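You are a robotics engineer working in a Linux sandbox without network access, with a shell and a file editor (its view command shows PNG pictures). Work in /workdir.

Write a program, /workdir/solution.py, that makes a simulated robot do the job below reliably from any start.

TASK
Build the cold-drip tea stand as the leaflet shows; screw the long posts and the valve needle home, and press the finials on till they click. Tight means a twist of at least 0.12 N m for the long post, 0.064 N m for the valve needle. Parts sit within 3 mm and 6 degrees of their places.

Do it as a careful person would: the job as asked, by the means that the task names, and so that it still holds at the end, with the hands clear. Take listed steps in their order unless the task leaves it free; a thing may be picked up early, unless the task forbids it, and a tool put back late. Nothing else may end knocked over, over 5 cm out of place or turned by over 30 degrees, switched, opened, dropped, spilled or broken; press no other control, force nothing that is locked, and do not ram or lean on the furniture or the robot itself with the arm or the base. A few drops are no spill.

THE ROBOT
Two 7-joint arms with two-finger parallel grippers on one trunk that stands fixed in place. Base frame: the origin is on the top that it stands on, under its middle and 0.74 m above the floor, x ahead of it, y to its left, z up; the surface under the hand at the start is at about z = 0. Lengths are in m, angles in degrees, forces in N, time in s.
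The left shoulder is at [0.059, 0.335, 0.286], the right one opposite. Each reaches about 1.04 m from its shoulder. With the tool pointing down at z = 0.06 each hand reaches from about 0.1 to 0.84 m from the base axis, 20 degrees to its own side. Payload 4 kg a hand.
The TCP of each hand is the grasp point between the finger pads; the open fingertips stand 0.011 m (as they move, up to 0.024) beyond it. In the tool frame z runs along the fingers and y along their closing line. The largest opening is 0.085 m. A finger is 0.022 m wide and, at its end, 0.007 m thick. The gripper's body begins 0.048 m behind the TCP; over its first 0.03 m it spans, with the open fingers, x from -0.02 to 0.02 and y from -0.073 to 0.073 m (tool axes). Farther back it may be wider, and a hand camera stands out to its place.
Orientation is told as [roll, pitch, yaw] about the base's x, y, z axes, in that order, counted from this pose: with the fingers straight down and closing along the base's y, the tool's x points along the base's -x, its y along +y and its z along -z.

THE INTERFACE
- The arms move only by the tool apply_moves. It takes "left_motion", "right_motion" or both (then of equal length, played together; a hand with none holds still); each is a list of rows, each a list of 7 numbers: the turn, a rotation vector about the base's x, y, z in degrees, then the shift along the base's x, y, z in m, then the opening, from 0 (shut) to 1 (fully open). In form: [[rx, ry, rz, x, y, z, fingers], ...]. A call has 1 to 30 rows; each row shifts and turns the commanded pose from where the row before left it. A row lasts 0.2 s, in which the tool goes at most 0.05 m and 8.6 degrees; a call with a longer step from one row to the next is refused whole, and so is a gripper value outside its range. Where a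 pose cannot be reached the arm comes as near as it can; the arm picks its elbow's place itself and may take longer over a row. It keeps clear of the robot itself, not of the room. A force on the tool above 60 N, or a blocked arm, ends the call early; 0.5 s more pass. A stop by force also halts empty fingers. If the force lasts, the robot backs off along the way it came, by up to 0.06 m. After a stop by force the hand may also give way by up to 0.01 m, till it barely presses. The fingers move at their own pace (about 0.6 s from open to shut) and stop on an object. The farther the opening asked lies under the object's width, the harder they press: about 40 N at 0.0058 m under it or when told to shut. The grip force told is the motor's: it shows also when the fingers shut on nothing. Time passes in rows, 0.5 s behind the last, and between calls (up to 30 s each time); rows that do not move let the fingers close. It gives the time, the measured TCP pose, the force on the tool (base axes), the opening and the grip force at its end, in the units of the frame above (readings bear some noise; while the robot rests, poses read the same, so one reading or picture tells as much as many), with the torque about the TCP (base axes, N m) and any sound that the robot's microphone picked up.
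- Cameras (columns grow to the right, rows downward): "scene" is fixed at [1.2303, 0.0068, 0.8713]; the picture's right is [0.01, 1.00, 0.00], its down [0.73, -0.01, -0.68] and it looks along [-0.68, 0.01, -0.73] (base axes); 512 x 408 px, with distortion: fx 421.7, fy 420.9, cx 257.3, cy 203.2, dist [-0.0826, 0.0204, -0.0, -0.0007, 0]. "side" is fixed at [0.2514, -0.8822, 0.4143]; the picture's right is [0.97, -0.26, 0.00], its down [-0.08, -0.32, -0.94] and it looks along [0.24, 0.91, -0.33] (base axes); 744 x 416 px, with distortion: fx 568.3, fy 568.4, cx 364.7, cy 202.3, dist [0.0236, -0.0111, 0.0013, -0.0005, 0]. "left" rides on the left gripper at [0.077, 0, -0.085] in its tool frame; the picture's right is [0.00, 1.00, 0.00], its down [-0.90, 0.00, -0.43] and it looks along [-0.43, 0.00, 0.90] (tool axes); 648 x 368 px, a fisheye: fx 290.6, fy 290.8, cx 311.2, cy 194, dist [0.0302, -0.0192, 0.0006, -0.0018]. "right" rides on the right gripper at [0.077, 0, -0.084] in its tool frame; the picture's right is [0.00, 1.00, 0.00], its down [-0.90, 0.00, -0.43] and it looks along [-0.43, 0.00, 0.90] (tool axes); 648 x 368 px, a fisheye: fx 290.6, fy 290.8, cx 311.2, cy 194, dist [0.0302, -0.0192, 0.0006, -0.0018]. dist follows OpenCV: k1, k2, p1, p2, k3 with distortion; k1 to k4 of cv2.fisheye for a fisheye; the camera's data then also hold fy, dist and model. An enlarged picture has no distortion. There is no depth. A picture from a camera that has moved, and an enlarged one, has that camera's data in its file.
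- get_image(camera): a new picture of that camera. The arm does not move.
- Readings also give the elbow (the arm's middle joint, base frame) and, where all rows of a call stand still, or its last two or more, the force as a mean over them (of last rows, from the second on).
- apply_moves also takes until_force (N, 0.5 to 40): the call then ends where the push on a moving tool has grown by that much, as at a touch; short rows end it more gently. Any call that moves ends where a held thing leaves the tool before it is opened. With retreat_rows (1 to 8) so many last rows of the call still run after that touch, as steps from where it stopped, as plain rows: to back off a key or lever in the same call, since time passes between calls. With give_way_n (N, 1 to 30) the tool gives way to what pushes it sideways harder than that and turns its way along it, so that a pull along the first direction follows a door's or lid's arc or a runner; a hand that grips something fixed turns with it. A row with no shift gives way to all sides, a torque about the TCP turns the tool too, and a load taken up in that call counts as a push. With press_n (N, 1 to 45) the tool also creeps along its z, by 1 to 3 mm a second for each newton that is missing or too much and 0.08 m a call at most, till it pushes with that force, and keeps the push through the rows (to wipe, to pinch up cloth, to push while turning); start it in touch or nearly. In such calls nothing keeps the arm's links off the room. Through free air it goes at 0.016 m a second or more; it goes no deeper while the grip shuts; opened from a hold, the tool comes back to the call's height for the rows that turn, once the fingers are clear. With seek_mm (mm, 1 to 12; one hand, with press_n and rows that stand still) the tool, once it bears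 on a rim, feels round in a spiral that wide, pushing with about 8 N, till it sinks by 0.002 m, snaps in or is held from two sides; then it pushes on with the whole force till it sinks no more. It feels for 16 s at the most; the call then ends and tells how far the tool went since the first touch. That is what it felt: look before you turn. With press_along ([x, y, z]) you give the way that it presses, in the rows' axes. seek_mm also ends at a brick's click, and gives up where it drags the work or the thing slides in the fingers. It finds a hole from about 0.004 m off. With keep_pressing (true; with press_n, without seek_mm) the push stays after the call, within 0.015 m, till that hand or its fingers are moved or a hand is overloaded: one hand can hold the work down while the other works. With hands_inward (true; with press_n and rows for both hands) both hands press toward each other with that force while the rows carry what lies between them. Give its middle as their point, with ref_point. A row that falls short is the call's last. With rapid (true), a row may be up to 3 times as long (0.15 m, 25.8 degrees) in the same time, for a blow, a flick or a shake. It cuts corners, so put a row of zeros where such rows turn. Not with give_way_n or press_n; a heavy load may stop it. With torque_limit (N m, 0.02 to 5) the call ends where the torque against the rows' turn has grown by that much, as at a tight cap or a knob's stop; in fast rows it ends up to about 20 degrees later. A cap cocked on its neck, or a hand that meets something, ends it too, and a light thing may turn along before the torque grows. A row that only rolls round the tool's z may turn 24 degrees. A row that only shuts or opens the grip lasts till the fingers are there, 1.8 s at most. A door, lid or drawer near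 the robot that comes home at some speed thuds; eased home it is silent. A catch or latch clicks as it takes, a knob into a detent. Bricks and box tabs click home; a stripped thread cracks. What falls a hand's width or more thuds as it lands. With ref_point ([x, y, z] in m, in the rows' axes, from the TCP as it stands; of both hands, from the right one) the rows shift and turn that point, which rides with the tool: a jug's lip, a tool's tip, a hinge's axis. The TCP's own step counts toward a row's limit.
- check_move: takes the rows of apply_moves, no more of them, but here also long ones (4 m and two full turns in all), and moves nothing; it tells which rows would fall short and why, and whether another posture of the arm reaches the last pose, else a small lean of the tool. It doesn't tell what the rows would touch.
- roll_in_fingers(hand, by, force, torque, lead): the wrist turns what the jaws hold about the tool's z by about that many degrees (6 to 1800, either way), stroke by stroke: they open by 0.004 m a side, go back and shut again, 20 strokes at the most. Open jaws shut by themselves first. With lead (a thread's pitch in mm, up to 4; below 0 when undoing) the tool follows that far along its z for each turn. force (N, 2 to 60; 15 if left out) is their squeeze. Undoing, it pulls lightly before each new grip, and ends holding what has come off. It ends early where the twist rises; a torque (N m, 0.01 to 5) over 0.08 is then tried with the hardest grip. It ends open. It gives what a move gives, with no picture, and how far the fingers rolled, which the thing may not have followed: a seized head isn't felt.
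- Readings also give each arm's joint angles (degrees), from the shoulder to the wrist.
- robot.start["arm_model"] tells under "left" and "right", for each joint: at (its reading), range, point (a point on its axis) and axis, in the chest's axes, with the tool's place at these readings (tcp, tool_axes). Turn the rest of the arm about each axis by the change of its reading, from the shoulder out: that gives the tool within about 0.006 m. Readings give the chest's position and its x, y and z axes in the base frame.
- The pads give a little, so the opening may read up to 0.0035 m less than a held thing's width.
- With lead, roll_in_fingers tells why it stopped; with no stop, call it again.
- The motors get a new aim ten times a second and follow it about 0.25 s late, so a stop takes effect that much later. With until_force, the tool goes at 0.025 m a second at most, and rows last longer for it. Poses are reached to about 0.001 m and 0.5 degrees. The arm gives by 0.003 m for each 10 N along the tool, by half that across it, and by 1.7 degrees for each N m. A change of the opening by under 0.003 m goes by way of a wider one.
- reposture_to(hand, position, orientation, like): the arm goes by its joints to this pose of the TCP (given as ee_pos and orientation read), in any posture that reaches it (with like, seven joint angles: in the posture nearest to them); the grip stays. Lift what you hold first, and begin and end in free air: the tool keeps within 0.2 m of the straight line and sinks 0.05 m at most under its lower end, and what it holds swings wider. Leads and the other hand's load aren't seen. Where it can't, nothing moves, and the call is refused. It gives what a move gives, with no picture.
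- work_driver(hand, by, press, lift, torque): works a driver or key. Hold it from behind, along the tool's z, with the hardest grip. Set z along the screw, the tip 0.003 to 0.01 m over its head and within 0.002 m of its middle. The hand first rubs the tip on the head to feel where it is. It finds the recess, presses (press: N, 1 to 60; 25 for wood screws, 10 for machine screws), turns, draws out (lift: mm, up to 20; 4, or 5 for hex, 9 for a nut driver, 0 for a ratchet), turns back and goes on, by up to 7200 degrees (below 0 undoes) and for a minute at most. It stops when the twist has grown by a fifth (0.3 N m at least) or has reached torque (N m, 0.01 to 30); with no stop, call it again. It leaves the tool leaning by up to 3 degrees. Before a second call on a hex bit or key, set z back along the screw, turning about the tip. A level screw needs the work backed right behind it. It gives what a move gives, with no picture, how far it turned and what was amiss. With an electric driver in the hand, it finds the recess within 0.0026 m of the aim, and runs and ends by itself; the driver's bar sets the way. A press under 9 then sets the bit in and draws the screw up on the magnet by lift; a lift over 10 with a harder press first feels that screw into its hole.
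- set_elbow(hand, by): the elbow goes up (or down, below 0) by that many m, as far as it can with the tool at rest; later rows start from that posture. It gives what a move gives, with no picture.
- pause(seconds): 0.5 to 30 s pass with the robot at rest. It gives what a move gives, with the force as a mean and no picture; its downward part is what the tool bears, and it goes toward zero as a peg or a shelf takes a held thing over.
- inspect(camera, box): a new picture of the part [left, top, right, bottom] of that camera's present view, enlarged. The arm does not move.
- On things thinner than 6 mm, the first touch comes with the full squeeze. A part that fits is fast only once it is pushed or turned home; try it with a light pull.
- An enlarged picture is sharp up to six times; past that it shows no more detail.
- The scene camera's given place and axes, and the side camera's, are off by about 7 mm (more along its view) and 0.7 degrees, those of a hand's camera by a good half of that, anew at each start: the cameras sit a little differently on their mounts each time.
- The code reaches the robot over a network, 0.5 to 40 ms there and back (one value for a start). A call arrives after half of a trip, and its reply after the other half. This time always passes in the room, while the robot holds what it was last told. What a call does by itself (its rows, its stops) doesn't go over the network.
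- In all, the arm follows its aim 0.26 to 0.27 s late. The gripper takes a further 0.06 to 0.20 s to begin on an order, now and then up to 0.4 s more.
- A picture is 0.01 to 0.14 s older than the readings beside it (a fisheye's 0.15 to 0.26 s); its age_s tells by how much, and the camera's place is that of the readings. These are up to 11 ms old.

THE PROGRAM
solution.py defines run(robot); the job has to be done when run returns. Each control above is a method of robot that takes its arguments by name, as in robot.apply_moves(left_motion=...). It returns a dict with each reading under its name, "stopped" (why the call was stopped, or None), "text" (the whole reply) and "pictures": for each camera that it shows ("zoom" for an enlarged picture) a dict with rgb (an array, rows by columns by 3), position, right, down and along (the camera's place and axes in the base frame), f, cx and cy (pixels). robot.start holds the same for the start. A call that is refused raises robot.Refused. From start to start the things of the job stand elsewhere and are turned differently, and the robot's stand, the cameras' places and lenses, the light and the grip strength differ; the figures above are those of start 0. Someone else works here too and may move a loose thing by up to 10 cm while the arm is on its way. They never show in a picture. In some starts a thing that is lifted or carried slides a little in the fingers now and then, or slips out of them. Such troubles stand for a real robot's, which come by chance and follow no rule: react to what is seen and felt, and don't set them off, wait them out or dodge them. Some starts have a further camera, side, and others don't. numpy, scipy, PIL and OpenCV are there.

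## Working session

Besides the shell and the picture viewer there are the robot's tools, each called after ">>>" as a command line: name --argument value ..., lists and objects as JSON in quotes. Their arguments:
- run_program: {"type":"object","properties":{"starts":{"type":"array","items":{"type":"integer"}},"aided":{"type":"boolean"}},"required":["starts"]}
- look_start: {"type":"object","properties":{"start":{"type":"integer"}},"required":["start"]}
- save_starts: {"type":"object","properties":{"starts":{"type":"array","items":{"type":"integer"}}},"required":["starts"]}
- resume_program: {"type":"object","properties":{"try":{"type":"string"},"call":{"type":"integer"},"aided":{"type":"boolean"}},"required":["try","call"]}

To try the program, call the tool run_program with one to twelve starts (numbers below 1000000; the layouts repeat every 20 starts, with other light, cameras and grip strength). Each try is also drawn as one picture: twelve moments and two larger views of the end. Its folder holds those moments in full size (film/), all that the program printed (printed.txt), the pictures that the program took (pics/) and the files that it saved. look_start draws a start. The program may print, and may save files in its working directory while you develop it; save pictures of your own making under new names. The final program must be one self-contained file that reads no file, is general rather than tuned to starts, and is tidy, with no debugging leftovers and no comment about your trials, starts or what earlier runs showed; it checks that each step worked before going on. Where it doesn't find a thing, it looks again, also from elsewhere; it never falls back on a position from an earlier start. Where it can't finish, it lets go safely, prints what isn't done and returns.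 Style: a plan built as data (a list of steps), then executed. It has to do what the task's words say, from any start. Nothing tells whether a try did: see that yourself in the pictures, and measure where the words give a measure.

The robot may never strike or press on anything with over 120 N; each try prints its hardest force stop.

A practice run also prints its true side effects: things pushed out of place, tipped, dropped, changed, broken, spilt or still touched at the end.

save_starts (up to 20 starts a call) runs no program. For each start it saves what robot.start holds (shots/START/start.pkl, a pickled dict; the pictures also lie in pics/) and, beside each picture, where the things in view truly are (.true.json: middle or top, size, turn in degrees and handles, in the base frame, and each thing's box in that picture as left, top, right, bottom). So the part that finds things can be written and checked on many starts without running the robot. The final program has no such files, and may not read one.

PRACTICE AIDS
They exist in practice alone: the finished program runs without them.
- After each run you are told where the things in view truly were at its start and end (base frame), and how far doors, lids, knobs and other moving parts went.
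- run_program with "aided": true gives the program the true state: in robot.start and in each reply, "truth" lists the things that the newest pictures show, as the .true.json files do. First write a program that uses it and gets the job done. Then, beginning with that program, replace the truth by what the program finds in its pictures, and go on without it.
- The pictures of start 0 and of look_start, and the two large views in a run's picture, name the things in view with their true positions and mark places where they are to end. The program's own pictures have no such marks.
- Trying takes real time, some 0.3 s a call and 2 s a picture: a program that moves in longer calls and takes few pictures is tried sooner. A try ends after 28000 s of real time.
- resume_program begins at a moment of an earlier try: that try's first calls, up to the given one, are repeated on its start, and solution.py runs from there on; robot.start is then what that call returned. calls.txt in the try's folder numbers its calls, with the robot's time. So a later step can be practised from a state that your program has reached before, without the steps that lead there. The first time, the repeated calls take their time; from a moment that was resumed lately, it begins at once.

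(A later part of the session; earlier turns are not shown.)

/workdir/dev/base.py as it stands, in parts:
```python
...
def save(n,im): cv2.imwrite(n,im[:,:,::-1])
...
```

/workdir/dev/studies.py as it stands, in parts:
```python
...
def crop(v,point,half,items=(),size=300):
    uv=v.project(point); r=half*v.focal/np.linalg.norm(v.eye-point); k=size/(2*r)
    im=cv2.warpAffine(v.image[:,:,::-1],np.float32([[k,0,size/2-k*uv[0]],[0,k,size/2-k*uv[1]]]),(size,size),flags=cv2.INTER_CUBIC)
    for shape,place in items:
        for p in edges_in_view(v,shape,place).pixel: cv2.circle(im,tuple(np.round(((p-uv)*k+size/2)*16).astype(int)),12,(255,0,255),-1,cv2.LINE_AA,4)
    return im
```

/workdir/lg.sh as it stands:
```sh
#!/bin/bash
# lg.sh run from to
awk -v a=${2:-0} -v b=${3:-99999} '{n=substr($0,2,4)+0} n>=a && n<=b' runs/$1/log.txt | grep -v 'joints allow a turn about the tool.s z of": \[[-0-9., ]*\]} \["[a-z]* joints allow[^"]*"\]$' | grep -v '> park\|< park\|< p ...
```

```bash
cd /workdir; cat src/m9_build.py; cat dev/t56.py dev/t57.py
```

```text
# ---------------------------------------------------------------- building

@dataclass(frozen=True)
class Step:
    """One part and how it is fitted; lengths are in mm, from the middle of the plinth's foot."""
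    part: str
    on: str = None  # the part that gives it its place
    x: float = 0  # where its foot ends: along the plinth
    z: float = 0  # and above it
    rise: float = 20  # how far above that it is clear of the stand
    depth: float = 0  # how far it slides on or in
    thread: float = 0  # how far it is then screwed in, at 1 mm a turn
    twist: float = 0  # the twist (N m) that it is screwed to
    click: bool = False
    play: bool = False  # whether it can be nudged sideways in its seat

    @property
    def seat(self):
        return shift(self.x * MM, 0, self.z * MM)


SIDES = (POST_X, -POST_X)
PLAN = [
    Step("plinth"),
    *(Step("long post", "plinth", x, 16, rise=25, depth=7, thread=4, twist=0.17) for x in SIDES),
    Step("coaster", "plinth", 0, 16, rise=20, depth=3, play=True),
    Step("beaker", "coaster", 0, 28, rise=18, play=True),
    Step("shelf", "long post", 0, 116, rise=34, depth=20),
    Step("dripper", "shelf", 0, 102, rise=46, depth=24, play=True),
    Step("strainer", "dripper", 0, 116, rise=50, depth=36, play=True),
    Step("spreader", "strainer", 0, 155, rise=22, depth=6, play=True),
    *(Step("short post", "long post", x, 126, rise=25, depth=10) for x in SIDES),
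    Step("shelf", "short post", 0, 196, rise=32, depth=17),
    *(Step("finial", "short post", x, 206, rise=22, depth=7, click=True) for x in SIDES),
    Step("tank", "shelf", 0, 197, rise=42, depth=9, play=True),
    Step("needle", "tank", 0, 210, rise=77, depth=10, thread=3, twist=0.09, play=True),
    Step("lid", "tank", 0, 266, rise=46, depth=6, play=True),
]
FRAME = ("plinth", "long post", "shelf", "short post")
ATTEMPTS = 7
STROKE, WRIST_RANGE = 208, 140
LOOSE, OVER_SEAT, SEATED, THREADED, FAST = range(5)


@dataclass
class Job:
    """How far a step has come."""
    step: Step
    stage: int = LOOSE
    arm: Arm = None
    part: Thing = None
    misses: int = 0  # insertions that failed with the present grasp
    turned: float = 0
    stand_checked: bool = False

    @property
    def in_hand(self):
        return bool(self.arm and self.arm.load)


class Builder(Handler):
    """Carries out the steps of the plan."""

    def __init__(self, robot):
        super().__init__(robot)
        self.done, self.job = [], None

    def carry_out(self, step):
        """Does one step, trying again where something goes wrong; returns whether it is done."""
        self.job = Job(step)
        for _ in range(ATTEMPTS):
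            try:
                if not self.loose:
                    self.get_bearings([each.part for each in PLAN])
                self.free_hands(self.job)
                part = self.fit(self.job) if step.on else self.lay_plinth()
            except Trouble as trouble:
                print(f"{step.part}: {trouble}")
            else:
                self.loose.remove(part)
                self.built.append(Thing(step.part, part.pose, margin=0.0))
                self.done.append(step)
                return True
        return False

    def free_hands(self, job):
        """Sets down a part that is held in a way that is of no use."""
        for arm in self.arms:
            if arm.load and (arm is not job.arm or job.misses > 1 and job.step.part != "needle"):
                job.stage, job.arm = LOOSE, None
                self.put_back(arm)

    def finish(self):
        """Lets go of what is still held and takes both hands clear."""
        for arm in sorted(self.arms, key=lambda arm: not arm.load):
            try:
                if arm.load and self.job.stage >= SEATED:
                    arm.let_go()
                    arm.rise_to(arm.aim[2, 3] + STANDOFF)
                elif arm.load:
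                    self.put_back(arm)
                self.park(arm)
            except Trouble as trouble:
                print(f"{arm.hand} hand: {trouble}")

    def lay_plinth(self):
        """Sees to it that the plinth lies where the stand can be built on it."""
        def effort(place):
            """How hard it is to reach the screws of a stand at that place."""
            tools = [place @ s.seat @ shift(z=SHAPES[s.part].height + 0.015) @ DOWN for s in PLAN if s.thread]
            return max(min(arm.model.strain(tool) for arm in self.arms) for tool in tools)

        for _ in range(8):
            plinth, = self.candidates("plinth")
            if effort(plinth.pose) > 1.1:
                self.slide(plinth, effort)
                continue
            self.kept_free = []
            plinth.known = any([self.calibrate_on(arm, plinth, NEAR_STATIONS)
                                for arm in sorted(self.arms, key=Arm.is_home)])
            if plinth.known:
                return plinth
        raise Trouble("it does not lie within reach")

    def fit(self, job):
        """Takes a step on from where it stands; returns the fitted part."""
        step = job.step
        if job.stage == LOOSE and job.part and not job.part.score:
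            self.look_for_lost(job)
        if job.stage == LOOSE and not job.in_hand:
            self.fetch(job)
        if job.stage < SEATED and job.in_hand:
            self.insert(job)
        if job.stage < FAST and (step.thread or step.click):
            if not job.in_hand or step.thread and angle(job.arm.tool[:3, 2], -UP) > 4:
                self.check_fit(job)
                self.grip_from_above(job)
            if step.thread:
                self.screw_home(job)
            else:
                self.click_home(job)
        self.check_fit(job)
        return job.part

    def look_for_lost(self, job):
        """Looks over the table for the part; if it is not there, it may have fallen onto its seat."""
        self.take_stock()
        for part in self.loose:
            if part.name == job.step.part and not part.score:
                job.arm, job.part, job.stage = min(self.arms, key=Arm.is_home), part, OVER_SEAT

    def seats(self, step):
        """The poses in which the step's part may be put on the stand."""
        return spun([(0.0, moved(self.built[0].pose @ step.seat, UP * step.thread * MM))], step.part)

    def fetch(self, job):
        """Takes the step's part in a hand that can fit it, setting it down another way first where need be."""
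        step, job.misses, job.turned = job.step, 0, 0
        seats, rise = self.seats(step), (step.rise + step.thread) * MM
        tilts = UPRIGHT_TILTS + STEEP_TILTS * (step.part == "needle")
        for _ in range(8):
            parts = self.candidates(step.part)
            parts = [job.part] if job.part in parts else parts
            choice = ((step.thread and self.choose_grasp(parts, (0,), seats, rise))
                      or self.choose_grasp(parts, tilts, seats, rise))
            if not choice:
                job.arm = None
                self.reposition(parts[0])
                continue
            job.arm, job.part, _ = choice
            if self.pick(*choice):
                return
        raise Trouble("no grasp suits it")

    def grip_from_above(self, job):
        """Takes hold of the part where it sits, with the hand upright."""
        choice = self.choose_grasp([job.part], (0,), self.seats(job.step), job.step.rise * MM)
        if not choice or not self.take_hold(*choice):
            raise Trouble("no hand gets hold of it from above")
        job.arm, job.stage = choice[0], max(job.stage, SEATED)

    def joined(self, things):
        """Some of the built parts as one thing, at the plinth's pose."""
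        frame = self.built[0].pose
        return Thing("stand", frame, Assembly([(t.shape, inverse(frame) @ t.pose) for t in things]))

    def fit_built(self, things, views, screens, sigma, reach=0.0, yaw=0.0):
        """Lays some of the built parts on the pictures; the fit's place tells how they have to be moved."""
        frame, shape = self.built[0].pose, self.joined(things).shape
        screens = screens + [(t.shape, t.pose) for t in self.built if t not in things and reach < 0.05]
        place = frame @ turn("z", yaw)
        if reach:
            place = best_shift(shape, views, place, np.eye(3), reach, screens, steps=max(8, int(reach / 0.005)))
        fit = fit_pose(shape, views, place, sigma, screens=screens,
                       spreads=[s for s in (3, 2, 1.5, 1, 0.6, 0.4) if s < 1.6 * sigma[0]])
        return fit._replace(place=standing([*fit.place[:2, 3], MAT_TOP], heading(fit.place)) @ inverse(frame))

    def search_built(self, things, views, screens, reach, yaw):
        """The same where they may have been shifted by up to reach and turned by up to yaw."""
        fits = (self.fit_built(things, views, screens, [3, 3, 0.3, 0, 0, 3], reach, degrees)
                for degrees in range(-yaw, yaw + 1, 5))
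        return max(fits, key=lambda fit: fit.evidence)

    def move_stand(self, motion):
        for thing in self.built:
            thing.pose = motion @ thing.pose

    def measure_stand(self, job, view, screens):
        """Brings the place of all that is built up to date, and looks for it anew if it is not seen there."""
        frame = [t for t in self.built if t.name in FRAME]
        fit = self.fit_built(frame, [view], screens, [1.5, 1.5, 0.3, 0, 0, 0.4])
        if fit.quality < 0.7:
            wider = self.search_built(frame, [view], screens, 0.02, 10)
            fit = wider if wider.quality > max(fit.quality + 0.15, 0.55) else fit
        if fit.quality > 0.4:
            self.move_stand(fit.place)
        elif not job.stand_checked:
            job.stand_checked = True
            views = self.views(job.arm, self.built[0].middle, 0.25, [(0.5, 0), (0.5, 80)], job.arm.azimuth)
            if views:
                fit = self.search_built(self.built, views, [], 0.12, 30)
                if fit.quality > 0.5:
                    self.move_stand(fit.place)
            raise Trouble("the stand was not seen in its place")

    def measure_seat(self, job, view, place):
        """Where the job's part, now at place, has to go; measured on the parts that it goes on."""
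        step, screens = job.step, [(job.part.shape, place)]
        self.measure_stand(job, view, screens)
        plinth, offsets = self.built[0].pose, []
        hosts = [(thing, done) for thing, done in zip(self.built[1:], self.done[1:])
                 if thing.name == step.on and (done.x == step.x or step.part == "shelf")]
        for thing, done in hosts[-2 if step.part == "shelf" else -1:]:
            motion, quality, _ = self.fit_built([thing], [view], screens, [0.7, 0.7, 0.2, 0, 0, 0.2])
            offsets.append(((motion if quality > 0.35 else np.eye(4)) @ thing.pose - plinth @ done.seat)[:3, 3])
        offset = np.mean(offsets, 0) * [1, 1, 0] if offsets else 0
        return moved(plinth @ step.seat, offset + UP * step.thread * MM * (job.stage < FAST))

    def insert(self, job):
        """Puts the load on its seat, or on the start of its thread, and keeps hold of it."""
        arm, step, rise = job.arm, job.step, job.step.rise * MM
        job.misses += 1
        _, view = self.hover(arm, self.seats(step), rise)
        place = arm.tool @ arm.held
        seat = self.measure_seat(job, view, place)
        if step.part == "shelf":
            target = seat @ turn("z", 180 * (seat[:3, 0] @ place[:3, 0] < 0))
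        else:
            target = upright(place, seat[:3, 3])
        tool = target @ inverse(arm.held)
        arm.creep(moved(tool, UP * rise))
        job.stage, job.part.pose, arm.aim = OVER_SEAT, target, arm.tool
        if not arm.home_in(moved(tool, UP * (step.depth + 5) * MM), moved(tool, -UP * 0.004), step=0.002):
            arm.creep(moved(tool, -UP * 0.008), step=0.002)

        def within(millimetres):
            return (step.click and arm.clicked) or arm.tool[2, 3] - tool[2, 3] < millimetres * MM

        allowed = np.clip(0.3 * step.depth, 2, 3) if step.depth else 6
        if not within(allowed):
            arm.press(8)
        if not within(allowed) and arm.press(10, seek_mm=4):
            allowed = max(allowed, min(step.depth - 2, 5))
        if not within(allowed):
            arm.rise_to(tool[2, 3] + rise)
            raise Trouble("it does not go in")
        if step.play:
            arm.centre_load((seat + self.built[0].pose)[:3, 3] / 2)
        job.stage, job.misses = SEATED, 0

    def room_to_turn(self, arm, part, centred):
        """The least and the most degrees by which the hand can turn from the pose centred."""
        room, cloud = self.room(arm, without=part), tool_cloud(part.width + 0.012)

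        def free(degrees):
            return room.crowding([centred @ turn("z", degrees)], cloud) < np.inf

        return [max(itertools.takewhile(free, range(0, 300 * way, 8 * way)), key=abs, default=0) for way in (-1, 1)]

    def screw_home(self, job):
        """Turns the part stroke by stroke, pressing it down, till it stops twice in a row at the step's twist."""
        arm, step = job.arm, job.step
        foot = (arm.tool @ arm.held)[:3, 3]
        centred = upright(arm.tool @ DOWN, [*foot[:2], arm.tool[2, 3]]) @ DOWN
        least, most = self.room_to_turn(arm, job.part, centred)
        job.stage, at, stopped, limit = THREADED, 0, False, job.turned + (step.thread + 2) * 360
        while job.turned < limit:
            middle = at - arm.roll
            low, high = max(least, middle - WRIST_RANGE), min(most, middle + WRIST_RANGE)
            span = min(high - low, STROKE)
            if span < 40:
                raise Trouble("there is no room to turn it")
            first = np.clip(middle - span / 2, low, high - span)
            arm.let_go()
            turns = np.linspace(at, first, int(abs(at - first) / 22) + 2)[1:]
            arm.travel([centred @ turn("z", degrees) for degrees in turns], rapid=True)
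            if not arm.grip(job.part):
                raise Trouble("the fingers did not close on it")
            force = np.clip(10 + 8 * (job.turned / 360 - step.thread - 0.5), 10, 24)
            degrees, tight = arm.twist(span, 3 if stopped else 8, force, step.twist)
            at, job.turned = first + degrees, job.turned + degrees
            if tight and stopped and degrees < 30:
                if job.turned < 360:
                    raise Trouble("it jams")
                job.stage = FAST
                return
            stopped = tight
        raise Trouble("it does not get tight")

    def click_home(self, job):
        """Presses the part harder and harder till it has clicked; if none is heard, tries it with a light pull."""
        arm = job.arm
        for force in (12, 25, 40):
            if not arm.clicked:
                arm.press(force)
        if not arm.clicked:
            arm.press(1)
            if not arm.creep(moved(arm.aim, UP * job.step.rise * MM), force=6, step=0.002):
                job.stage, job.misses = OVER_SEAT, 2
                raise Trouble("it does not click")
        job.stage = FAST

    def check_fit(self, job):
        """Takes the hand away and looks whether the part sits in its place; where in doubt, from more sides."""
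        arm, step, part, shape = job.arm, job.step, job.part, job.part.shape
        if arm.load:
            arm.let_go()
        part.pose, part.score = self.seats(step)[0][1], 1.0
        top = apply(part.pose, UP * shape.height)
        arm.rise_to(top[2] + 0.07)
        views = self.views(arm, top, 0.11, [(0.16, 0)], arm.azimuth) or [arm.look(top, 0.11)]
        seat, screens = self.measure_seat(job, views[0], part.pose), [(t.shape, t.pose) for t in self.built]

        def sits(place):
            screwed_in = np.clip(seat[2, 3] - place[2, 3], 0, step.thread * MM * (job.stage == THREADED))
            return distance(moved(place, UP * screwed_in), seat) < 3 * MM and angle(place[:3, 2], UP) < 6

        fit = fit_pose(shape, views, seat, [2, 2, 1, 3, 3, 1], screens=screens)
        if job.stage < SEATED or certainty(shape, views, fit) < SURE or not sits(fit.place):
            views += self.views(arm, top, 0.11, [(0.2, 70, 20), (0.2, -70, 20)], arm.azimuth)
            raised = moved(seat, UP * max(step.depth, 3) * MM / 2)
            starts = [seat, moved(seat, UP * step.depth * MM),
                      *(tipped(shape, raised, axis, lean) for axis in "xy" for lean in (12, -12))]
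            fit = max((fit_pose(shape, views, start, [3, 3, 3, 6, 6, 2], screens=screens) for start in starts),
                      key=lambda fit: fit.quality + 0.15 * sits(fit.place))
        may_be_empty_seat = job.stage < SEATED and sits(fit.place) and fit.quality < 0.7
        sure = 0.0 if may_be_empty_seat else certainty(shape, views, fit)
        fitted = sure > SURE and sits(fit.place)
        felt = {SEATED: 0.25 < sure <= SURE, THREADED: sure > 0.25, FAST: True}.get(job.stage)
        if fitted or felt:
            part.pose = moved(seat, (fit.place - seat)[:3, 3] * [1, 1, 0] * fitted)
            return
        job.stage, part.pose, part.known = LOOSE, fit.place, True
        if sure <= SURE:
            self.study(part, self.joined(self.built), STAND_STATIONS)
        raise Trouble("it does not sit in its place")


def run(robot):
    builder = Builder(robot)
    for number, step in enumerate(PLAN):
        if not builder.carry_out(step):
            print("Not done:", ", ".join(each.part for each in PLAN[number:]))
            break
    else:
        print("The stand is built.")
    builder.finish()
# dry-run a step after the part was found by the hunt: run:n
exec(open('/workdir/dev/t54.py').read().split("if sys.argv[0]")[0])
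out={}
for a in sys.argv[1:]:
    name,s,solids,T=setup(a); r=Hunt(s,name,solids).find(); d=s.views[-1].d
    run=a.split(':')[0]; run=run if '_' in run else '024_start'+run
    out[a]=(run,name,r.place,d['things'],d['built']); print(a,name,show(name,r,T),flush=True)
pickle.dump(out,open('/tmp/hunted.pkl','wb'))
exec(open('/workdir/dev/ck.py').read())
H=pickle.load(open('/tmp/hunted.pkl','rb'))
for key in sys.argv[1:] or H:
    run,name,place,things,nb=H[key]
    path=glob.glob(f'runs/{run}/ck{nb:02d}*.pkl')[0]; b=ck(path); b.done=PLAN[:len(b.done)]; step=PLAN[len(b.done)]
    b.leaflet.margin=4*MM
    for p in b.loose:
        for n,q in things[:len(things)-nb]:
            if n==p.name and p.name!=name and sum(x.name==n for x in b.loose)==1: p.pose=q
    twins=[p for p in b.loose if p.name==name]; part=twins[0]
    for t in twins[1:]: b.loose.remove(t)
    part.pose=place; part.known,part.score=True,.7
    ATTEMPTS=2; t=time.time(); print(key,step.part,f'T{part.tilt:.0f}',b.carry_out(step),*b.log,f'{time.time()-t:.0f}s',flush=True)
```

```bash
cd /workdir; sed -n 1,140p src/m4_find.py
```

```text
# ---------------------------------------------------------------- finding things

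MAT_TOP = 0.010
RAIL = 0.010  # the height of the rails on which the shelves are laid out
SURE, PLAIN = 0.38, 0.55  # scores from which a find is believed, and from which it is beyond doubt
LOOKALIKES = {"short post": "long post"}  # a part, and the larger one on which its shape fits too
PILLARS = np.array([[0.06, 0.33], [0.06, -0.33], [0.0, 0.0]])
WORK_AREA = np.array([[0.0, -0.55], [1.02, 0.62]])


def cells(low, high, step):
    """A grid of (x, y) points."""
    return np.stack(np.meshgrid(*(np.arange(a, b, step) for a, b in zip(low, high)), indexing="ij"), -1)


def at_height(xy, z):
    return np.concatenate([xy, np.broadcast_to(z, xy.shape[:-1])[..., None]], -1)


def agreement(views, maps, points):
    """The mean of the views' maps where they show the points."""
    total = weight = 0.0
    for view, values in zip(views, maps):
        uv = view.project(points)
        shown = view.shows(uv)
        total, weight = total + shown * view.read(values, uv), weight + shown
    return total / (weight + 0.1)


def flat_agreement(views, maps, grid, z):
    """The same for a whole grid at the height z."""
    total = sum(view.lay_flat(values, grid, z) for view, values in zip(views, maps))
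    return total / (sum(view.lay_flat(view.clear, grid, z) for view in views) + np.float32(0.1))


def colour_fit(shape, views, place):
    """How far the views show the shape's colours where it would be."""
    return np.concatenate([agreement(views, [view.likeness(look) for view in views], apply(place, points))
                           for look, points in shape.swatches.items()]).mean()


def certainty(shape, views, fit):
    """How surely the views show the shape where it was fitted, by its edges and its colours."""
    return fit.quality * np.sqrt(max(colour_fit(shape, views, fit.place), 0.3))


def contrast(views, maps, boards, half, widths):
    """For each pose of a board of that half size: how much higher the maps are just inside its border than outside."""
    line, ones = np.linspace(-1, 1, 14), np.ones(14)
    border = np.concatenate([np.c_[line, ones], np.c_[line, -ones], np.c_[ones, line], np.c_[-ones, line]])
    rings = at_height(np.array([border * (half + side * w * MM) for w in widths for side in (-1, 1)]), 0.0)
    points = np.array([apply(board, rings) for board in boards])
    return agreement(views, maps, points).mean(2) @ np.resize([1, -1], len(rings)) / len(widths)


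def climb(merit, state):
    """The best merit near the state, found by steps of about 1, and the state that has it."""
    options = {"initial_simplex": np.vstack([state, state + np.eye(len(state))]), "xatol": 0.05}
    best = minimize(lambda s: -merit(s), state, method="Nelder-Mead", options=options)
    return -best.fun, best.x


class Table:
    """The table's top and the blue mat on it."""

    STEP = 0.002

    def __init__(self, views):
        grid = cells(*WORK_AREA, self.STEP)
        blue = flat_agreement(views, [v.likeness(["mat"]) for v in views], grid, MAT_TOP)
        points = grid[self.largest_patch(blue > 0.5)]
        yaw = cv2.minAreaRect(np.float32(points))[2]
        low, high = np.percentile(points @ turn("z", yaw)[:2, :2], [0.3, 99.7], axis=0)
        maps = [cv2.GaussianBlur(v.likeness(["mat"]) - v.likeness(["table"]), (0, 0), 1) for v in views]

        def mat(state):
            """The mat's pose and half size, with its sides and its turn changed by the state."""
            ends = np.array([low, high]) + state[:4].reshape(2, 2) * 0.004
            return turn("z", yaw + state[4] / 2) @ shift(*ends.mean(0), MAT_TOP), (ends[1] - ends[0]) / 2

        _, best = climb(lambda s: contrast(views, maps, [mat(s)[0]], mat(s)[1], [2, 5])[0], np.zeros(5))
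        self.mat, self.half = mat(best)
        top = flat_agreement(views, [v.likeness(["mat", "table", "paper"]) for v in views], grid, 0.0)
        corners = cv2.convexHull(np.float32(grid[self.largest_patch(top > 0.6)]))[:, 0]
        self.inward = unit(np.roll(corners, -1, 0) - corners)[:, ::-1] * [-1, 1]
        self.edges = np.sum(corners * self.inward, 1)
        self.bare = np.any([v.lay_flat(v.likeness(["mat"]), grid, MAT_TOP) > 0.45 for v in views], 0) & (blue > 0.2)
        slab = Shape(Solid(rod(1, -30, 0), ("mat",), core=self.half / MM - 1))
        self.things = [Thing("table", np.eye(4), margin=0.0), Thing("mat", self.mat, slab, margin=0.0)]

    @staticmethod
    def largest_patch(mask):
        solid = cv2.morphologyEx(np.uint8(mask), cv2.MORPH_OPEN, np.ones((7, 7), np.uint8))
        _, labels, stats, _ = cv2.connectedComponentsWithStats(cv2.dilate(solid, np.ones((15, 15), np.uint8)))
        return (labels == 1 + stats[1:, cv2.CC_STAT_AREA].argmax()) & (solid > 0)

    def inset(self, xy):
        """How far inside the mat's border the points lie."""
        return np.min(self.half - np.abs((xy - self.mat[:2, 3]) @ self.mat[:2, :2]), -1)

    def account_for(self, thing):
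        """Counts the mat under and next to a thing that is known as bare."""
        grid = cells(*WORK_AREA, self.STEP)
        near = thing.shape.gap(apply(inverse(thing.pose), at_height(grid, MAT_TOP + MM))) < 0.014
        self.bare |= near & (self.inset(grid) > 0)

    def is_bare(self, xy):
        """Which of the points are on the mat and were seen with nothing unknown on them."""
        cell = np.clip(np.round((xy - WORK_AREA[0]) / self.STEP).astype(int), 0, np.array(self.bare.shape) - 1)
        return self.bare[cell[..., 0], cell[..., 1]]

    def outward(self, xy):
        """The way out over the mat's nearest border."""
        local = (xy - self.mat[:2, 3]) @ self.mat[:2, :2]
        side = np.argmin(self.half - np.abs(local))
        return self.mat[:3, side] * np.sign(local[side])

    def bears(self, xy):
        """Which of the points are places where a part could lie."""
        on_top = np.all(xy @ self.inward.T - self.edges > -0.01, -1)
        return on_top & (np.linalg.norm(xy[..., None, :] - PILLARS, axis=-1).min(-1) > 0.06)

    def off_the_brink(self, xy):
        """The way in from the table's nearest edge, and how far the point is short of a safe distance from it."""
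        gaps = self.inward @ xy - self.edges
        return np.r_[self.inward[gaps.argmin()], 0], 0.13 - gaps.min()


def find_leaflet(views):
    """The leaflet's leaning board, or None."""
    maps = [cv2.GaussianBlur(v.likeness(["paper"]) - v.likeness(["table", "mat", "floor"]), (0, 0), 1.5) for v in views]
    half = SHAPES["leaflet"].solids[0].core
    lean = shift(z=0.002) @ turn("x", 60) @ shift(y=half[1])

    def board(state):
        return standing([*state[:2] / 100, 0], state[2]) @ lean

    spots, guesses = cells((0.05, -0.5), (0.9, 0.6), 0.015).reshape(-1, 2), []
    for yaw in range(0, 360, 5):
        behind, turned = turn("z", yaw)[:2, 1], turn("z", yaw) @ lean
```

```bash
cd /workdir; ls runs/025_start250 | head -30; ls shots | head -30; W=220 ./lg.sh 025_start250 540 600 | cut -c1-220
```

```text
calls.txt
ck01_86.pkl
ck02_136.pkl
ck03_189.pkl
ck04_209.pkl
ck05_232.pkl
ck06_250.pkl
ck07_270.pkl
ck08_292.pkl
ck09_315.pkl
ck10_334.pkl
ck11_409.pkl
ck12_429.pkl
ck13_457.pkl
ck14_489.pkl
ck15_510.pkl
ck16_695.pkl
ck17_713.pkl
film
film.png
log.txt
pics
printed.txt
solution.py
texts.txt
views.pkl
0
1
10
11
12
13
14
15
16
17
18
19
2
3
4
5
6
7
8
9
[ 540 972.4] look right [ 720. -180. 0.] r1000 dist438 f324
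[ 540 972.4] > study needle(482.7,216.9,11.9 z=(-0.980,-0.199,-0.033) h21.2)s0.42
[ 542 978.5] apply R n20 d[-192. 409.3 -152.2] -> [398.1 207.9 186.3] [ 0.1 0. 179.7] w85.0 g0 F[0.1 0.1 1. ] Tz0.02 
[ 543 978.5] look right [439. 208. 10.] r86 dist256 f870
[ 545 981.2] apply R n11 d[ 7.4 -40. -54.2] -> [405.9 168.5 131.7] [ 7.4 4.2 -111.5] w85.0 g0 F[-0.6 0. 0.1] Tz0.03 
[ 546 981.2] look right [439. 208. 10.] r86 dist207 f693
[ 548 985.7] apply R n19 d[16.6 35.5 9.4] -> [421.4 203.6 140.3] [ 0.2 -24.7 15. ] w85.0 g0 F[0.2 0.3 0.7] Tz0.01 
[ 549 985.7] look right [439. 208. 10.] r86 dist207 f696
[ 549 985.7] fit judge q0.80 d [ 1.1 -1. 6.7] rot [ 0.9 -6.7 -2.8]
[ 549 985.7] fit judge q0.86 d [0. 0.1 0.1] rot [ 0. -0.2 -0. ]
[ 549 985.7] fit judge q0.87 d [-0.1 -0.2 0. ] rot [-0. -0. -0.]
[ 549 985.7] fit judge q0.77 d [-0. 0.1 -0. ] rot [-0. -0. 0.1]
[ 549 985.7] fit judge q0.50 d [0.1 1.8 1.6] rot [ 0.6 -3.8 1.3]
[ 549 985.7] fit judge q0.59 d [ 0.2 -0.1 -0.3] rot [-0.1 0.3 -0.1]
[ 549 985.7] fit judge q0.84 d [ 0.1 -0.2 0.5] rot [-0.1 -0.7 -0.7]
[ 549 985.7] fit judge q0.44 d [0.1 0.4 0.1] rot [ 0.1 -0.1 0.2]
[ 549 985.7] fit judge q0.44 d [ 2.3 -1.8 -1.2] rot [-2.9 -0.6 -1.5]
[ 549 985.7] fit judge q0.54 d [2. 3.1 3. ] rot [ 1.4 -2.6 2.6]
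[ 549 985.7] fit judge q0.52 d [-0.2 0.2 0.1] rot [ 0.1 -0.2 0.1]
[ 549 985.7] fit judge q0.82 d [0.4 0.2 0.1] rot [ 0.2 -0.1 0.3]
[ 549 985.7] fit judge q0.48 d [-0.1 0.4 0.1] rot [ 0.1 -0.1 0.1]
[ 549 985.7] fit judge q0.44 d [-1.6 -0.4 0.1] rot [0.6 0.6 0.1]
[ 549 985.7] fit judge q0.38 d [ 0.1 -1.3 1.3] rot [ 1.8 0.8 -0.8]
[ 549 985.7] fit judge q0.49 d [-0.1 0.1 -0.1] rot [ 0.1 0.4 -0.1]
[ 549 985.7] fit judge q0.58 d [ 0.2 -0.2 0.1] rot [ 0.4 0. -0.1]
[ 549 985.7] fit judge q0.39 d [-0.1 -0.1 0. ] rot [-0. -0.2 0. ]
[ 549 985.7] fit judge q0.41 d [ 2. 2.4 -0.7] rot [ 2.5 -2.5 -0.5]
[ 549 985.7] fit judge q0.62 d [ 1.2 2.3 -3.8] rot [-1.1 2.6 2. ]
[ 549 985.7] fit judge q0.71 d [ 0.2 -0. -0.1] rot [-0. 0.1 -0.1]
[ 549 985.7] fit judge q0.60 d [ 0.3 0.4 -0.1] rot [-0.1 0.1 0.2]
[ 549 985.7] fit judge q0.63 d [-0.3 0.4 -0.2] rot [-0.2 0.2 0.4]
[ 549 985.7] fit judge q0.60 d [ 0.9 -2.2 1.7] rot [ 1. -3.9 -1.6]
[ 549 985.7] fit judge q0.73 d [-0.2 -0.7 0. ] rot [ 0.2 0. -0.5]
[ 549 985.7] fit judge q0.75 d [0.2 0.2 0. ] rot [ 0. -0.1 0. ]
[ 549 985.7] fit judge q0.48 d [-0.1 -0.1 0. ] rot [ 0. -0.1 -0.1]
[ 549 985.7] fit judge q0.42 d [ 0.8 -2.4 0.3] rot [ 2.3 0.3 -1.4]
[ 549 985.7] fit judge q0.33 d [-2.3 1.1 -0.3] rot [-1.6 0.9 0. ]
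[ 549 985.7] fit judge q0.26 d [0. 0. 0.] rot [ 0. -0. -0.]
[ 549 985.7] fit judge q0.36 d [-0.1 0. 0. ] rot [0.1 0.2 0.1]
[ 549 985.7] fit judge q0.46 d [-0.3 0.3 0. ] rot [0.1 0.2 0.1]
[ 549 985.7] fit judge q0.29 d [ 1.3 -0.6 0.3] rot [ 1. 0.2 -0.4]
[ 549 985.7] fit judge q0.40 d [ 0.1 -0.7 0. ] rot [ 0.3 0.2 -0.1]
[ 549 985.7] fit judge q0.46 d [ 0. -0. 0.1] rot [ 0.5 -0.1 -0.1]
[ 549 985.7] fit judge q0.33 d [0.1 0.1 0. ] rot [-0. -0.1 0. ]
[ 549 985.7] fit judge q0.37 d [-4.1 -0.1 2.6] rot [-0.6 5.6 -1.4]
[ 549 985.7] fit judge q0.35 d [1.1 1.7 0.7] rot [0.2 2.6 0.3]
[ 549 985.7] fit judge q0.33 d [-0.8 0.3 -2.8] rot [-0.6 -2.4 -0.4]
[ 549 985.7] fit judge q0.45 d [ 0.4 0. -0.1] rot [-0.1 -0.2 -0. ]
[ 549 985.7] fit judge q0.46 d [ 0. 0.3 -0. ] rot [-0.4 0. -0.1]
[ 549 985.7] fit judge q0.36 d [-0.1 0.2 0. ] rot [-0.1 0. -0. ]
[ 549 985.7] fit judge q0.43 d [-0.2 1.6 0.2] rot [ 0.1 2.4 -1.8]
[ 549 985.7] fit judge q0.48 d [ 0.5 0.1 -0.1] rot [ 0. -0.2 0. ]
[ 549 985.7] fit judge q0.45 d [-0. 0. -0.1] rot [ 0.1 -0.2 -0.1]
[ 549 985.7] fit judge q0.39 d [-0.1 0.2 0. ] rot [ 0. 0. -0.1]
[ 549 985.7] fit judge q0.29 d [ 1.7 2.1 -2. ] rot [ 1.5 -2.8 -0. ]
[ 549 985.7] fit judge q0.55 d [ 0.3 -0.1 -0.1] rot [ 0.3 -0.1 -0.1]
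[ 549 985.7] fit judge q0.56 d [-0.2 0.1 -0.1] rot [-0. -0.3 0. ]
[ 549 985.7] fit judge q0.23 d [-0.1 0.2 -0. ] rot [ 0.3 0.1 -0.1]
[ 549 985.7] fit judge q0.40 d [-1.4 0.4 1.2] rot [ 1. -1. 0.6]
[ 549 985.7] fit judge q0.43 d [ 0.4 0.4 -2.4] rot [-1.1 0.8 0.8]
[ 549 985.7] fit judge q0.65 d [-0.2 0.1 0.1] rot [-0.1 -0.2 0. ]
[ 549 985.7] fit judge q0.44 d [ 0.3 0.4 -0. ] rot [-0.3 0. 0.2]
[ 549 985.7] fit judge q0.56 d [ 0.2 -1.1 -0.1] rot [ 0.6 0.3 -0.5]
[ 549 985.7] fit judge q0.32 d [-1.2 0.9 -0.2] rot [ 0.1 0. -0.1]
[ 549 985.7] fit judge q0.43 d [-0. 0.2 -0. ] rot [-0. 0. -0.]
[ 549 985.7] fit judge q0.36 d [-0.4 -0. -0.1] rot [-0.1 0.1 0. ]
[ 549 985.7] fit judge q0.42 d [-0.1 -0. 0.1] rot [ 0.1 -0. 0. ]
[ 549 985.7] fit judge q0.41 d [-0.9 -0.2 0.2] rot [-0.3 0.1 0. ]
[ 549 985.7] fit judge q0.34 d [-1.1 1.1 -2.1] rot [-0.9 0.8 0.4]
[ 549 985.7] fit judge q0.35 d [-0. -2.4 0.8] rot [0. 1.5 3.5]
[ 549 985.7] fit judge q0.43 d [ 0.3 0.1 -0.1] rot [ 0. -0.1 -0. ]
[ 549 985.7] fit judge q0.38 d [-0.2 -0. 0.1] rot [-0. 0.1 -0. ]
[ 549 985.7] fit judge q0.42 d [ 0. -0.4 -0. ] rot [ 0. -0. 0.4]
[ 549 985.7] fit judge q0.28 d [-0.5 -0.1 0.5] rot [0.3 0. 0. ]
[ 549 985.7] fit judge q0.57 d [ 0.3 -0.2 -2. ] rot [ 0.5 -0. 0.6]
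[ 549 985.7] fit judge q0.74 d [ 0. -0.1 0. ] rot [-0. -0. 0.]
[ 549 985.7] fit judge q0.81 d [-0.1 0. -0. ] rot [ 0.1 -0. -0.3]
[ 549 985.7] fit judge q0.49 d [ 0.6 0.2 -0.1] rot [-0.1 0.2 0.2]
[ 549 985.7] fit judge q0.35 d [-1.2 1.1 -0.5] rot [ 0.2 2.3 -1.7]
[ 549 985.7] fit judge q0.49 d [-0.4 -0.2 -0.1] rot [ 0. -0.2 -0. ]
[ 549 985.7] fit judge q0.43 d [ 0.3 -0.1 -0.2] rot [-0. -0.3 0.2]
[ 549 985.7] fit judge q0.42 d [-0.1 -0.2 0.2] rot [0. 0.2 0. ]
[ 549 985.7] fit judge q0.69 d [ 1.3 0.6 -5.5] rot [-0.8 4. 0.3]
[ 549 985.7] fit judge q0.82 d [ 0.3 0.3 -0.4] rot [-0.2 0.4 0.2]
[ 549 985.7] fit judge q0.60 d [ 0.2 -0.4 0. ] rot [ 0.1 0. -0.4]
[ 549 985.7] fit judge q0.71 d [-0.2 0.3 -0.1] rot [-0.1 0.1 0.3]
[ 549 985.7] fit judge q0.40 d [0.4 0.3 0.1] rot [ 0.2 -0.1 -0.4]
[ 549 985.7] fit judge q0.54 d [ 0.2 -0.1 -0.2] rot [-0.1 -0.2 0.2]
[ 549 985.7] fit judge q0.42 d [-0. 0.2 -0.1] rot [ 0.1 -0.1 -0.2]
[ 549 985.7] fit judge q0.42 d [-0.3 0.3 0.2] rot [ 0.1 0.3 -0.3]
[ 549 985.7] fit judge q0.82 d [ 0.1 -0. 0.8] rot [-0.1 -0.7 -0.1]
[ 549 985.7] fit judge q0.85 d [ 0. 0. -0.1] rot [-0. 0.1 -0. ]
[ 549 985.7] fit judge q0.85 d [-0.4 -0.1 0.2] rot [-0. -0.2 0.2]
[ 549 985.7] fit judge q0.75 d [0.1 0.1 0. ] rot [-0. -0. 0.1]
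[ 549 985.7] fit judge q0.38 d [-0. 1.3 0.9] rot [ 0.1 -0.5 -0.9]
[ 549 985.7] fit judge q0.43 d [ 0.1 -0. 0.1] rot [-0. 0.2 0. ]
[ 549 985.7] fit judge q0.35 d [-0.2 0.1 0.1] rot [-0. 0.1 -0.2]
[ 549 985.7] fit judge q0.50 d [ 0.1 -0.1 -0. ] rot [ 0. -0.1 0.1]
[ 549 985.7] < study = None cpu7.5
[ 549 985.7] found needle(483.5,213.7,10.2 z=(-0.987,-0.159,-0.012) h-84.3)s0.59 tilt91
[ 549 985.7] < take_stock = None cpu9.4
[ 549 985.7] needle(483.5,213.7,10.2 z=(-0.987,-0.159,-0.012) h-84.3)s0.59 tilt91
[ 549 985.7] lid(776.5,332.6,-0.0 h-0.0)s0.61 tilt0
[ 549 985.7] > fetch job(st0 m1 t0)
[ 549 985.7] < choose_grasp [needle(483.5,213.7,10.2 z=(-0.987,-0.159,-0.012) h-84.3)s0.59] [0] list24 0.080 = None
[ 549 985.7] < choose_grasp [needle(483.5,213.7,10.2 z=(-0.987,-0.159,-0.012) h-84.3)s0.59] list15 list24 0.080 = None
[ 549 985.7] > reposition needle(483.5,213.7,10.2 z=(-0.987,-0.159,-0.012) h-84.3)s0.59
[ 549 985.7] < choose_grasp [needle(483.5,213.7,10.2 z=(-0.987,-0.159,-0.012) h-84.3)s0.59] list10 list20 0.040 = None cpu1.8
[ 549 985.7] < choose_grasp [needle(483.5,213.7,10.2 z=(-0.987,-0.159,-0.012) h-84.3)s0.59] list10 list20 0.040 = None cpu1.4
[ 549 985.7] < choose_grasp [needle(483.5,213.7,10.2 z=(-0.987,-0.159,-0.012) h-84.3)s0.59] list10 list20 0.040 = [right,needle(483.5,213.7,10.2 z=(-0.987,-0.159,-0.012) h-84.3)s0.59,Grasp(t-90 o16 held(47.5,0.0,21.0 z=(
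[ 549 985.7] > pick right needle(483.5,213.7,10.2 z=(-0.987,-0.159,-0.012) h-84.3)s0.59 Grasp(t-90 o16 held(47.5,0.0,21.0 z=(-1.000,0.000,-0.000) h180.0))
[ 551 1017.2] apply R n28 d[ 13.8 2.3 -45. ] -> [434.6 207. 94.2] [ 0.3 0.6 -170.5] w15.6 g0 F[0.2 0.6 0.8] Tz0.00 
[ 552 1017.2] look right [439. 207. 10.] r66 dist178 f871
[ 552 1017.2] fit confirm q0.89 d [-0.5 0.1 -0.6] rot [-0.2 0.7 0.1]
[ 552 1017.2] < confirm right needle(483.5,213.7,10.2 z=(-0.987,-0.159,-0.012) h-84.3)s0.59 = True
[ 553 1018.8] apply R n5 d[ -1.2 0.1 -25. ] {'until_force': 4.0} -> [434.2 207.4 69.7] [ 0.4 0.1 -170.4] w15.6 g0 F[-0.3 -0.6 -0.2] Tz-0.01 
[ 554 1021.0] apply R n8 d[ 0.6 -0.8 -39.4] {'until_force': 4.0} -> [434.4 205.7 29.4] [ 0.4 0. -170.4] w15.6 g0 F[-0.1 0.1 1. ] Tz0.01 
[ 555 1022.1] apply R n2 d[0. 0. 0.] -> [434.6 205.8 30.5] [ 0.4 0. -170.4] w5.6 g26 F[0.2 0.9 1.2] Tz0.01 
[ 556 1024.8] apply R n11 d[ 0. 0. 65.] -> [435.4 206.7 96. ] [ 0.4 0. -170.4] w5.6 g25 F[ 0.1 0.1 -0.4] Tz-0.03 
[ 556 1024.8] > set_down right list20
[ 558 1029.6] apply R n19 d[-105. -289.2 -15.8] -> [329.4 -83. 80. ] [ 0.3 0.1 -89.7] w5.6 g25 F[ 0.2 -0.2 -1.3] Tz-0.01 
[ 559 1029.6] look right [330. -40. 39.] r110 dist123 f324
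[ 559 1029.6] fit trial q0.80 d [-0.1 -0.2 0. ] rot [-0.1 0. 0. ]
[ 559 1029.6] fit trial q0.76 d [1.1 0. 0. ] rot [-0. -0.1 -0.1]
[ 559 1029.6] fit trial q0.79 d [ 1. -0.1 0.2] rot [-0. -0.1 -0.1]
[ 559 1029.6] held (47.8,0.2,20.9 z=(-1.000,-0.006,-0.002) h-114.4)
[ 559 1029.6] < hover right list20 0.040 = [(330.0,5.0,19.0 z=(-0.000,-1.000,0.000) h-175.1),view559]
[ 560 1032.0] apply R n9 d[-0.2 40.2 -0.1] {'until_force': 4.0} -> [329.2 -43.1 78.9] [ 0.4 0.1 -89.2] w5.6 g25 F[ 0.2 0.2 -0.7] Tz0.00 
[ 561 1033.9] apply R n7 d[ 0. 0. -32.] {'until_force': 4.0} -> [329.7 -43.2 46.7] [ 0.4 0.1 -89.2] w5.6 g25 F[ 0.4 -0.3 0.7] Tz-0.02 
[ 562 1035.7] apply R n11 d[ 0. 0. -20.] {'until_force': np.float64(3.7)} -> [330. -42.6 39.6] [ 0.4 0.1 -89.2] w5.6 g25 F[-0.3 0.3 0. ] Tz-0.01 STOP  6 (right hand)
[ 563 1036.8] apply R n2 d[ 0. 0. -0.1] -> [330. -42.6 39.6] [ 0.4 0.1 -89.2] w17.9 g0 F[-0.1 0.1 0.1] Tz-0.01 
[ 564 1038.9] apply R n8 d[ 0. 0. 65.] -> [329.6 -42.7 106. ] [ 0.4 0.2 -89.2] w17.9 g0 F[-0.7 -0.3 0. ] Tz0.02 
[ 564 1038.9] < set_down = None
[ 564 1038.9] < reposition = None cpu18.6
[ 564 1038.9] > study needle(330.0,5.3,19.0 z=(-0.000,-1.000,0.000) h-175.1)s0.59
[ 566 1040.1] apply R n3 d[ 0.6 -37.1 29.4] -> [329.9 -78.5 134.8] [ 0.4 0.2 -89.2] w17.9 g0 F[ 0.9 -0.6 0.2] Tz-0.02 
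[ 567 1040.1] look right [330. -40. 19.] r86 dist198 f662
[ 569 1043.3] apply R n13 d[-16.2 45.4 15.2] -> [313.4 -33.3 149.7] [ 0. -24.8 -19.1] w17.9 g0 F[-0.2 -0.3 -0.5] Tz-0.04 
[ 570 1043.3] look right [330. -40. 19.] r86 dist207 f697
[ 572 1047.5] apply R n18 d[ 13. -21.8 0. ] -> [326.4 -55.8 151.1] [ 0. -24.7 80.5] w17.9 g0 F[ 0.3 -0.3 0. ] Tz-0.01 
[ 573 1047.5] look right [330. -40. 19.] r86 dist208 f696
[ 573 1047.5] < study = None cpu1.3
[ 573 1047.5] found needle(329.0,7.5,12.5 z=(0.011,-0.994,0.105) h-87.6)s0.68 tilt84
[ 573 1047.5] < choose_grasp [needle(329.0,7.5,12.5 z=(0.011,-0.994,0.105) h-87.6)s0.68] [0] list24 0.080 = None
[ 573 1047.5] < choose_grasp [needle(329.0,7.5,12.5 z=(0.011,-0.994,0.105) h-87.6)s0.68] list15 list24 0.080 = [left,needle(329.0,7.5,12.5 z=(0.011,-0.994,0.105) h-87.6)s0.68,Grasp(t60 o36 held(-70.4,0.0,61.0 z=(0.866,0.
[ 573 1047.5] > pick left needle(329.0,7.5,12.5 z=(0.011,-0.994,0.105) h-87.6)s0.68 Grasp(t60 o36 held(-70.4,0.0,61.0 z=(0.866,0.000,-0.500) h180.0))
[ 575 1055.8] apply R n30 d[ 106.4 -293.5 186.1] -> [ 432.4 -349. 335.1] [ -2.7 6.2 -124.1] w17.9 g0 F[0.2 0.9 0.1] Tz0.01 
[ 576 1058.5] apply R n11 d[ 38. -104.8 56.5] -> [ 471.5 -455. 391.6] [ 0.1 0.1 162.5] w17.9 g0 F[ 0.1 0.2 -0.5] Tz0.01 
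[ 577 1061.0] repos R n1 d[0 0 0] -> [ 471.6 -454. 391.2] [ 0.1 -0.1 163. ] w17.9 g0 F[ 0.4 -0.2 -0.2] Tz-0.02 
[ 579 1066.2] apply L n23 d[-141.7 -535.9 -287.1] -> [329. -83.7 106.5] [ 0. -24.1 90.9] w36.4 g0 F[-0.5 -0.1 0.2] Tz-0.02 
[ 580 1066.2] look left [330. -37. 17.] r66 dist204 f972
[ 580 1066.2] fit confirm q0.92 d [-0.3 -0.5 -0.2] rot [-0.2 0.1 0.2]
[ 580 1066.2] < confirm left needle(329.0,7.5,12.5 z=(0.011,-0.994,0.105) h-87.6)s0.68 = True
[ 581 1067.8] apply L n5 d[ -0. 0.6 -24.9] {'until_force': 4.0} -> [328.9 -80.7 81.5] [ 0. -24.1 90.9] w36.4 g0 F[-0.2 -1.2 0.5] Tz0.00 
[ 582 1070.4] apply L n9 d[ 0.7 -0.2 -41. ] {'until_force': 4.0} -> [330.4 -82.5 44.4] [ -0.1 -24.1 90.9] w36.4 g0 F[-0.1 -0.5 1. ] Tz0.05 STOP  9 (left hand)
[ 583 1072.5] apply L n8 d[ 0. 0. 65.] -> [329.1 -81.6 110.5] [ 0. -24. 90.9] w36.4 g0 F[0.6 0.8 0.3] Tz-0.02 
[ 585 1077.8] apply L n23 d[141.8 535.3 282.4] -> [469.1 453.1 391.1] [ 0.2 -0.1 -163. ] w36.4 g0 F[0.4 0.1 0.3] Tz-0.02 
[ 585 1077.8] > take_stock 
[ 587 1082.0] apply L n18 d[-311.7 -274.4 -31.7] -> [159. 179. 359.1] [ 0.1 0.2 -179.8] w85.3 g0 F[ 0. -1.1 -1. ] Tz-0.01 
[ 588 1082.0] look left [200. 180. 0.] r1000 dist445 f324
[ 590 1084.2] apply L n8 d[260. 0. 0.] -> [421.1 179.1 358.6] [ 0.1 0. -179.8] w85.3 g0 F[-0.2 -0.4 0.1] Tz-0.02 
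[ 591 1084.2] look left [460. 180. 0.] r1000 dist445 f324
[ 593 1086.0] apply L n6 d[170.5 20.8 -22.4] -> [590.8 199.6 336.4] [ 3.5 14.5 -179.5] w85.3 g0 F[0.2 0.1 0.3] Tz-0.02 
[ 594 1086.0] look left [720. 180. 0.] r1000 dist445 f324
[ 596 1088.3] apply L n9 d[-118.8 253.6 54.1] -> [471. 452.8 390.9] [ 0. -0.1 -162.9] w85.3 g0 F[-0.8 -1. 0.8] Tz-0.04 
[ 598 1092.6] apply R n18 d[-311.6 274. 28.8] -> [ 161.2 -178.8 419.1] [ -0.2 0. -179.8] w84.9 g0 F[ 0.1 -0.7 0.5] Tz-0.03 
[ 599 1092.6] look right [ 200. -180. 0.] r1000 dist499 f324
```

View /workdir/pics/sv.png

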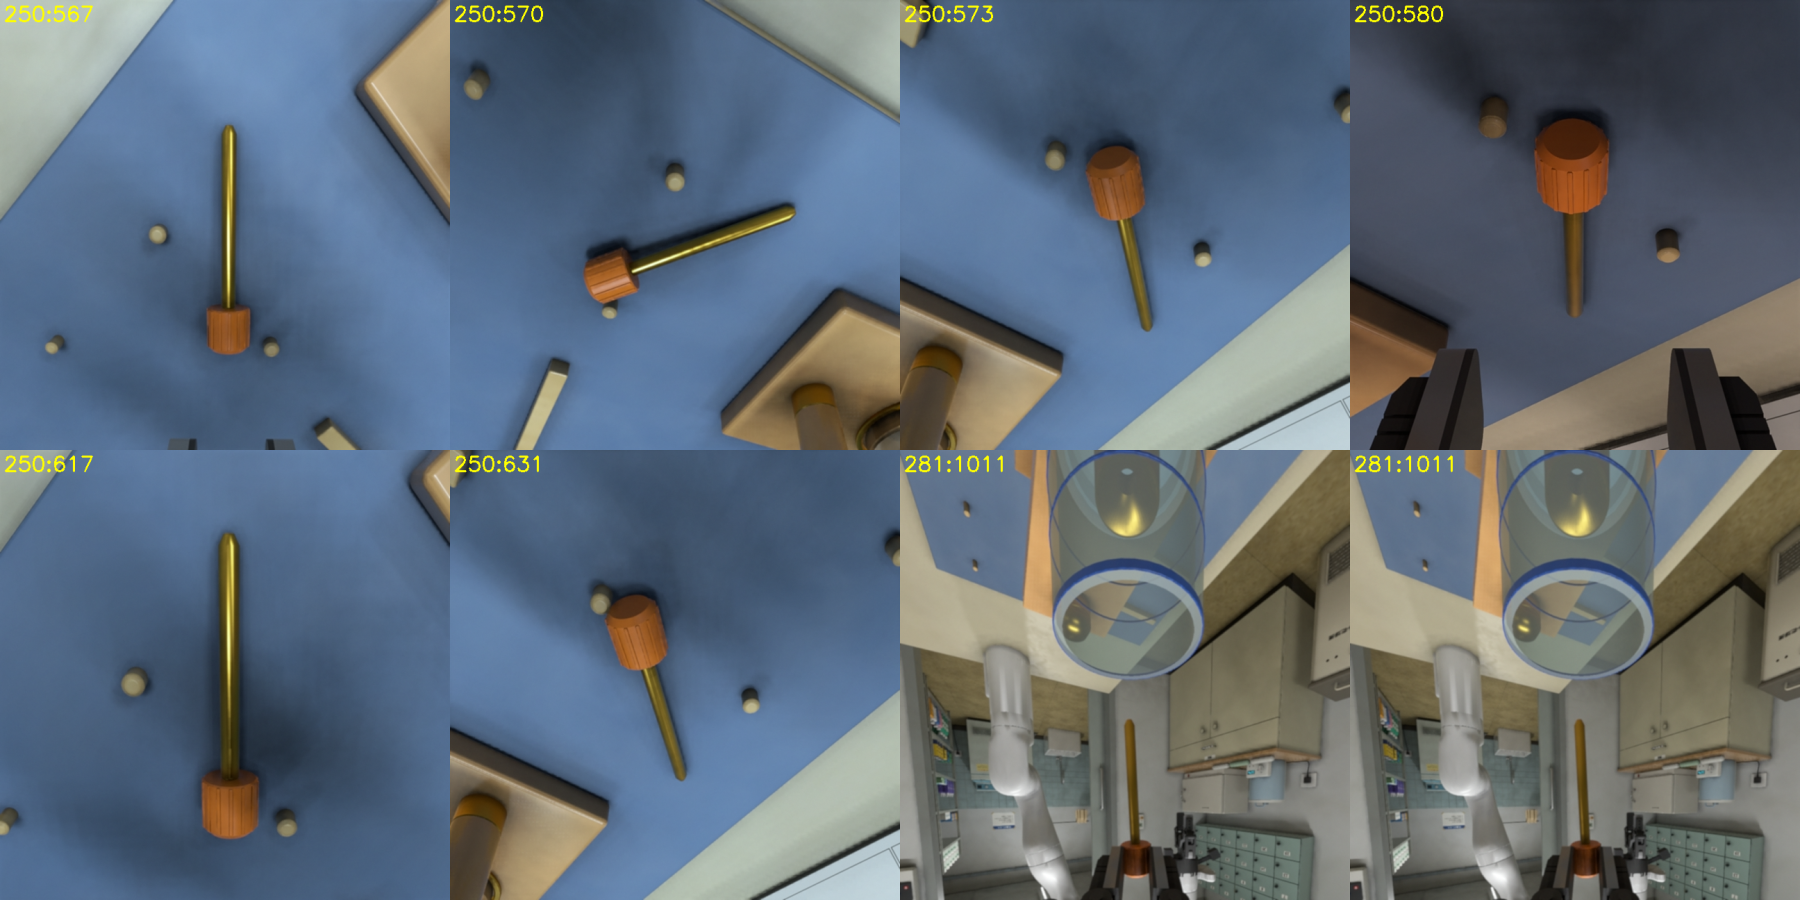

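```bash
cd /workdir; ls shots/0 shots/0/pics; python3 - <<'E'
from PIL import Image
ims=[]
for s in (0,10,3,4):
    im=Image.open(f'shots/{s}/pics/000_scene.png').convert('RGB').crop((60,60,460,340)).resize((900,630),Image.LANCZOS); ims.append(im)
W=Image.new('RGB',(1800,1260))
for i,im in enumerate(ims): W.paste(im,((i%2)*900,(i//2)*630))
W.save('pics/sc4.png')
E
```

```text
shots/0:
pics
start.pkl

shots/0/pics:
000_left.json
000_left.png
000_left.true.json
000_right.json
000_right.png
000_right.true.json
000_scene.json
000_scene.png
000_scene.true.json
000_side.json
000_side.png
000_side.true.json
```

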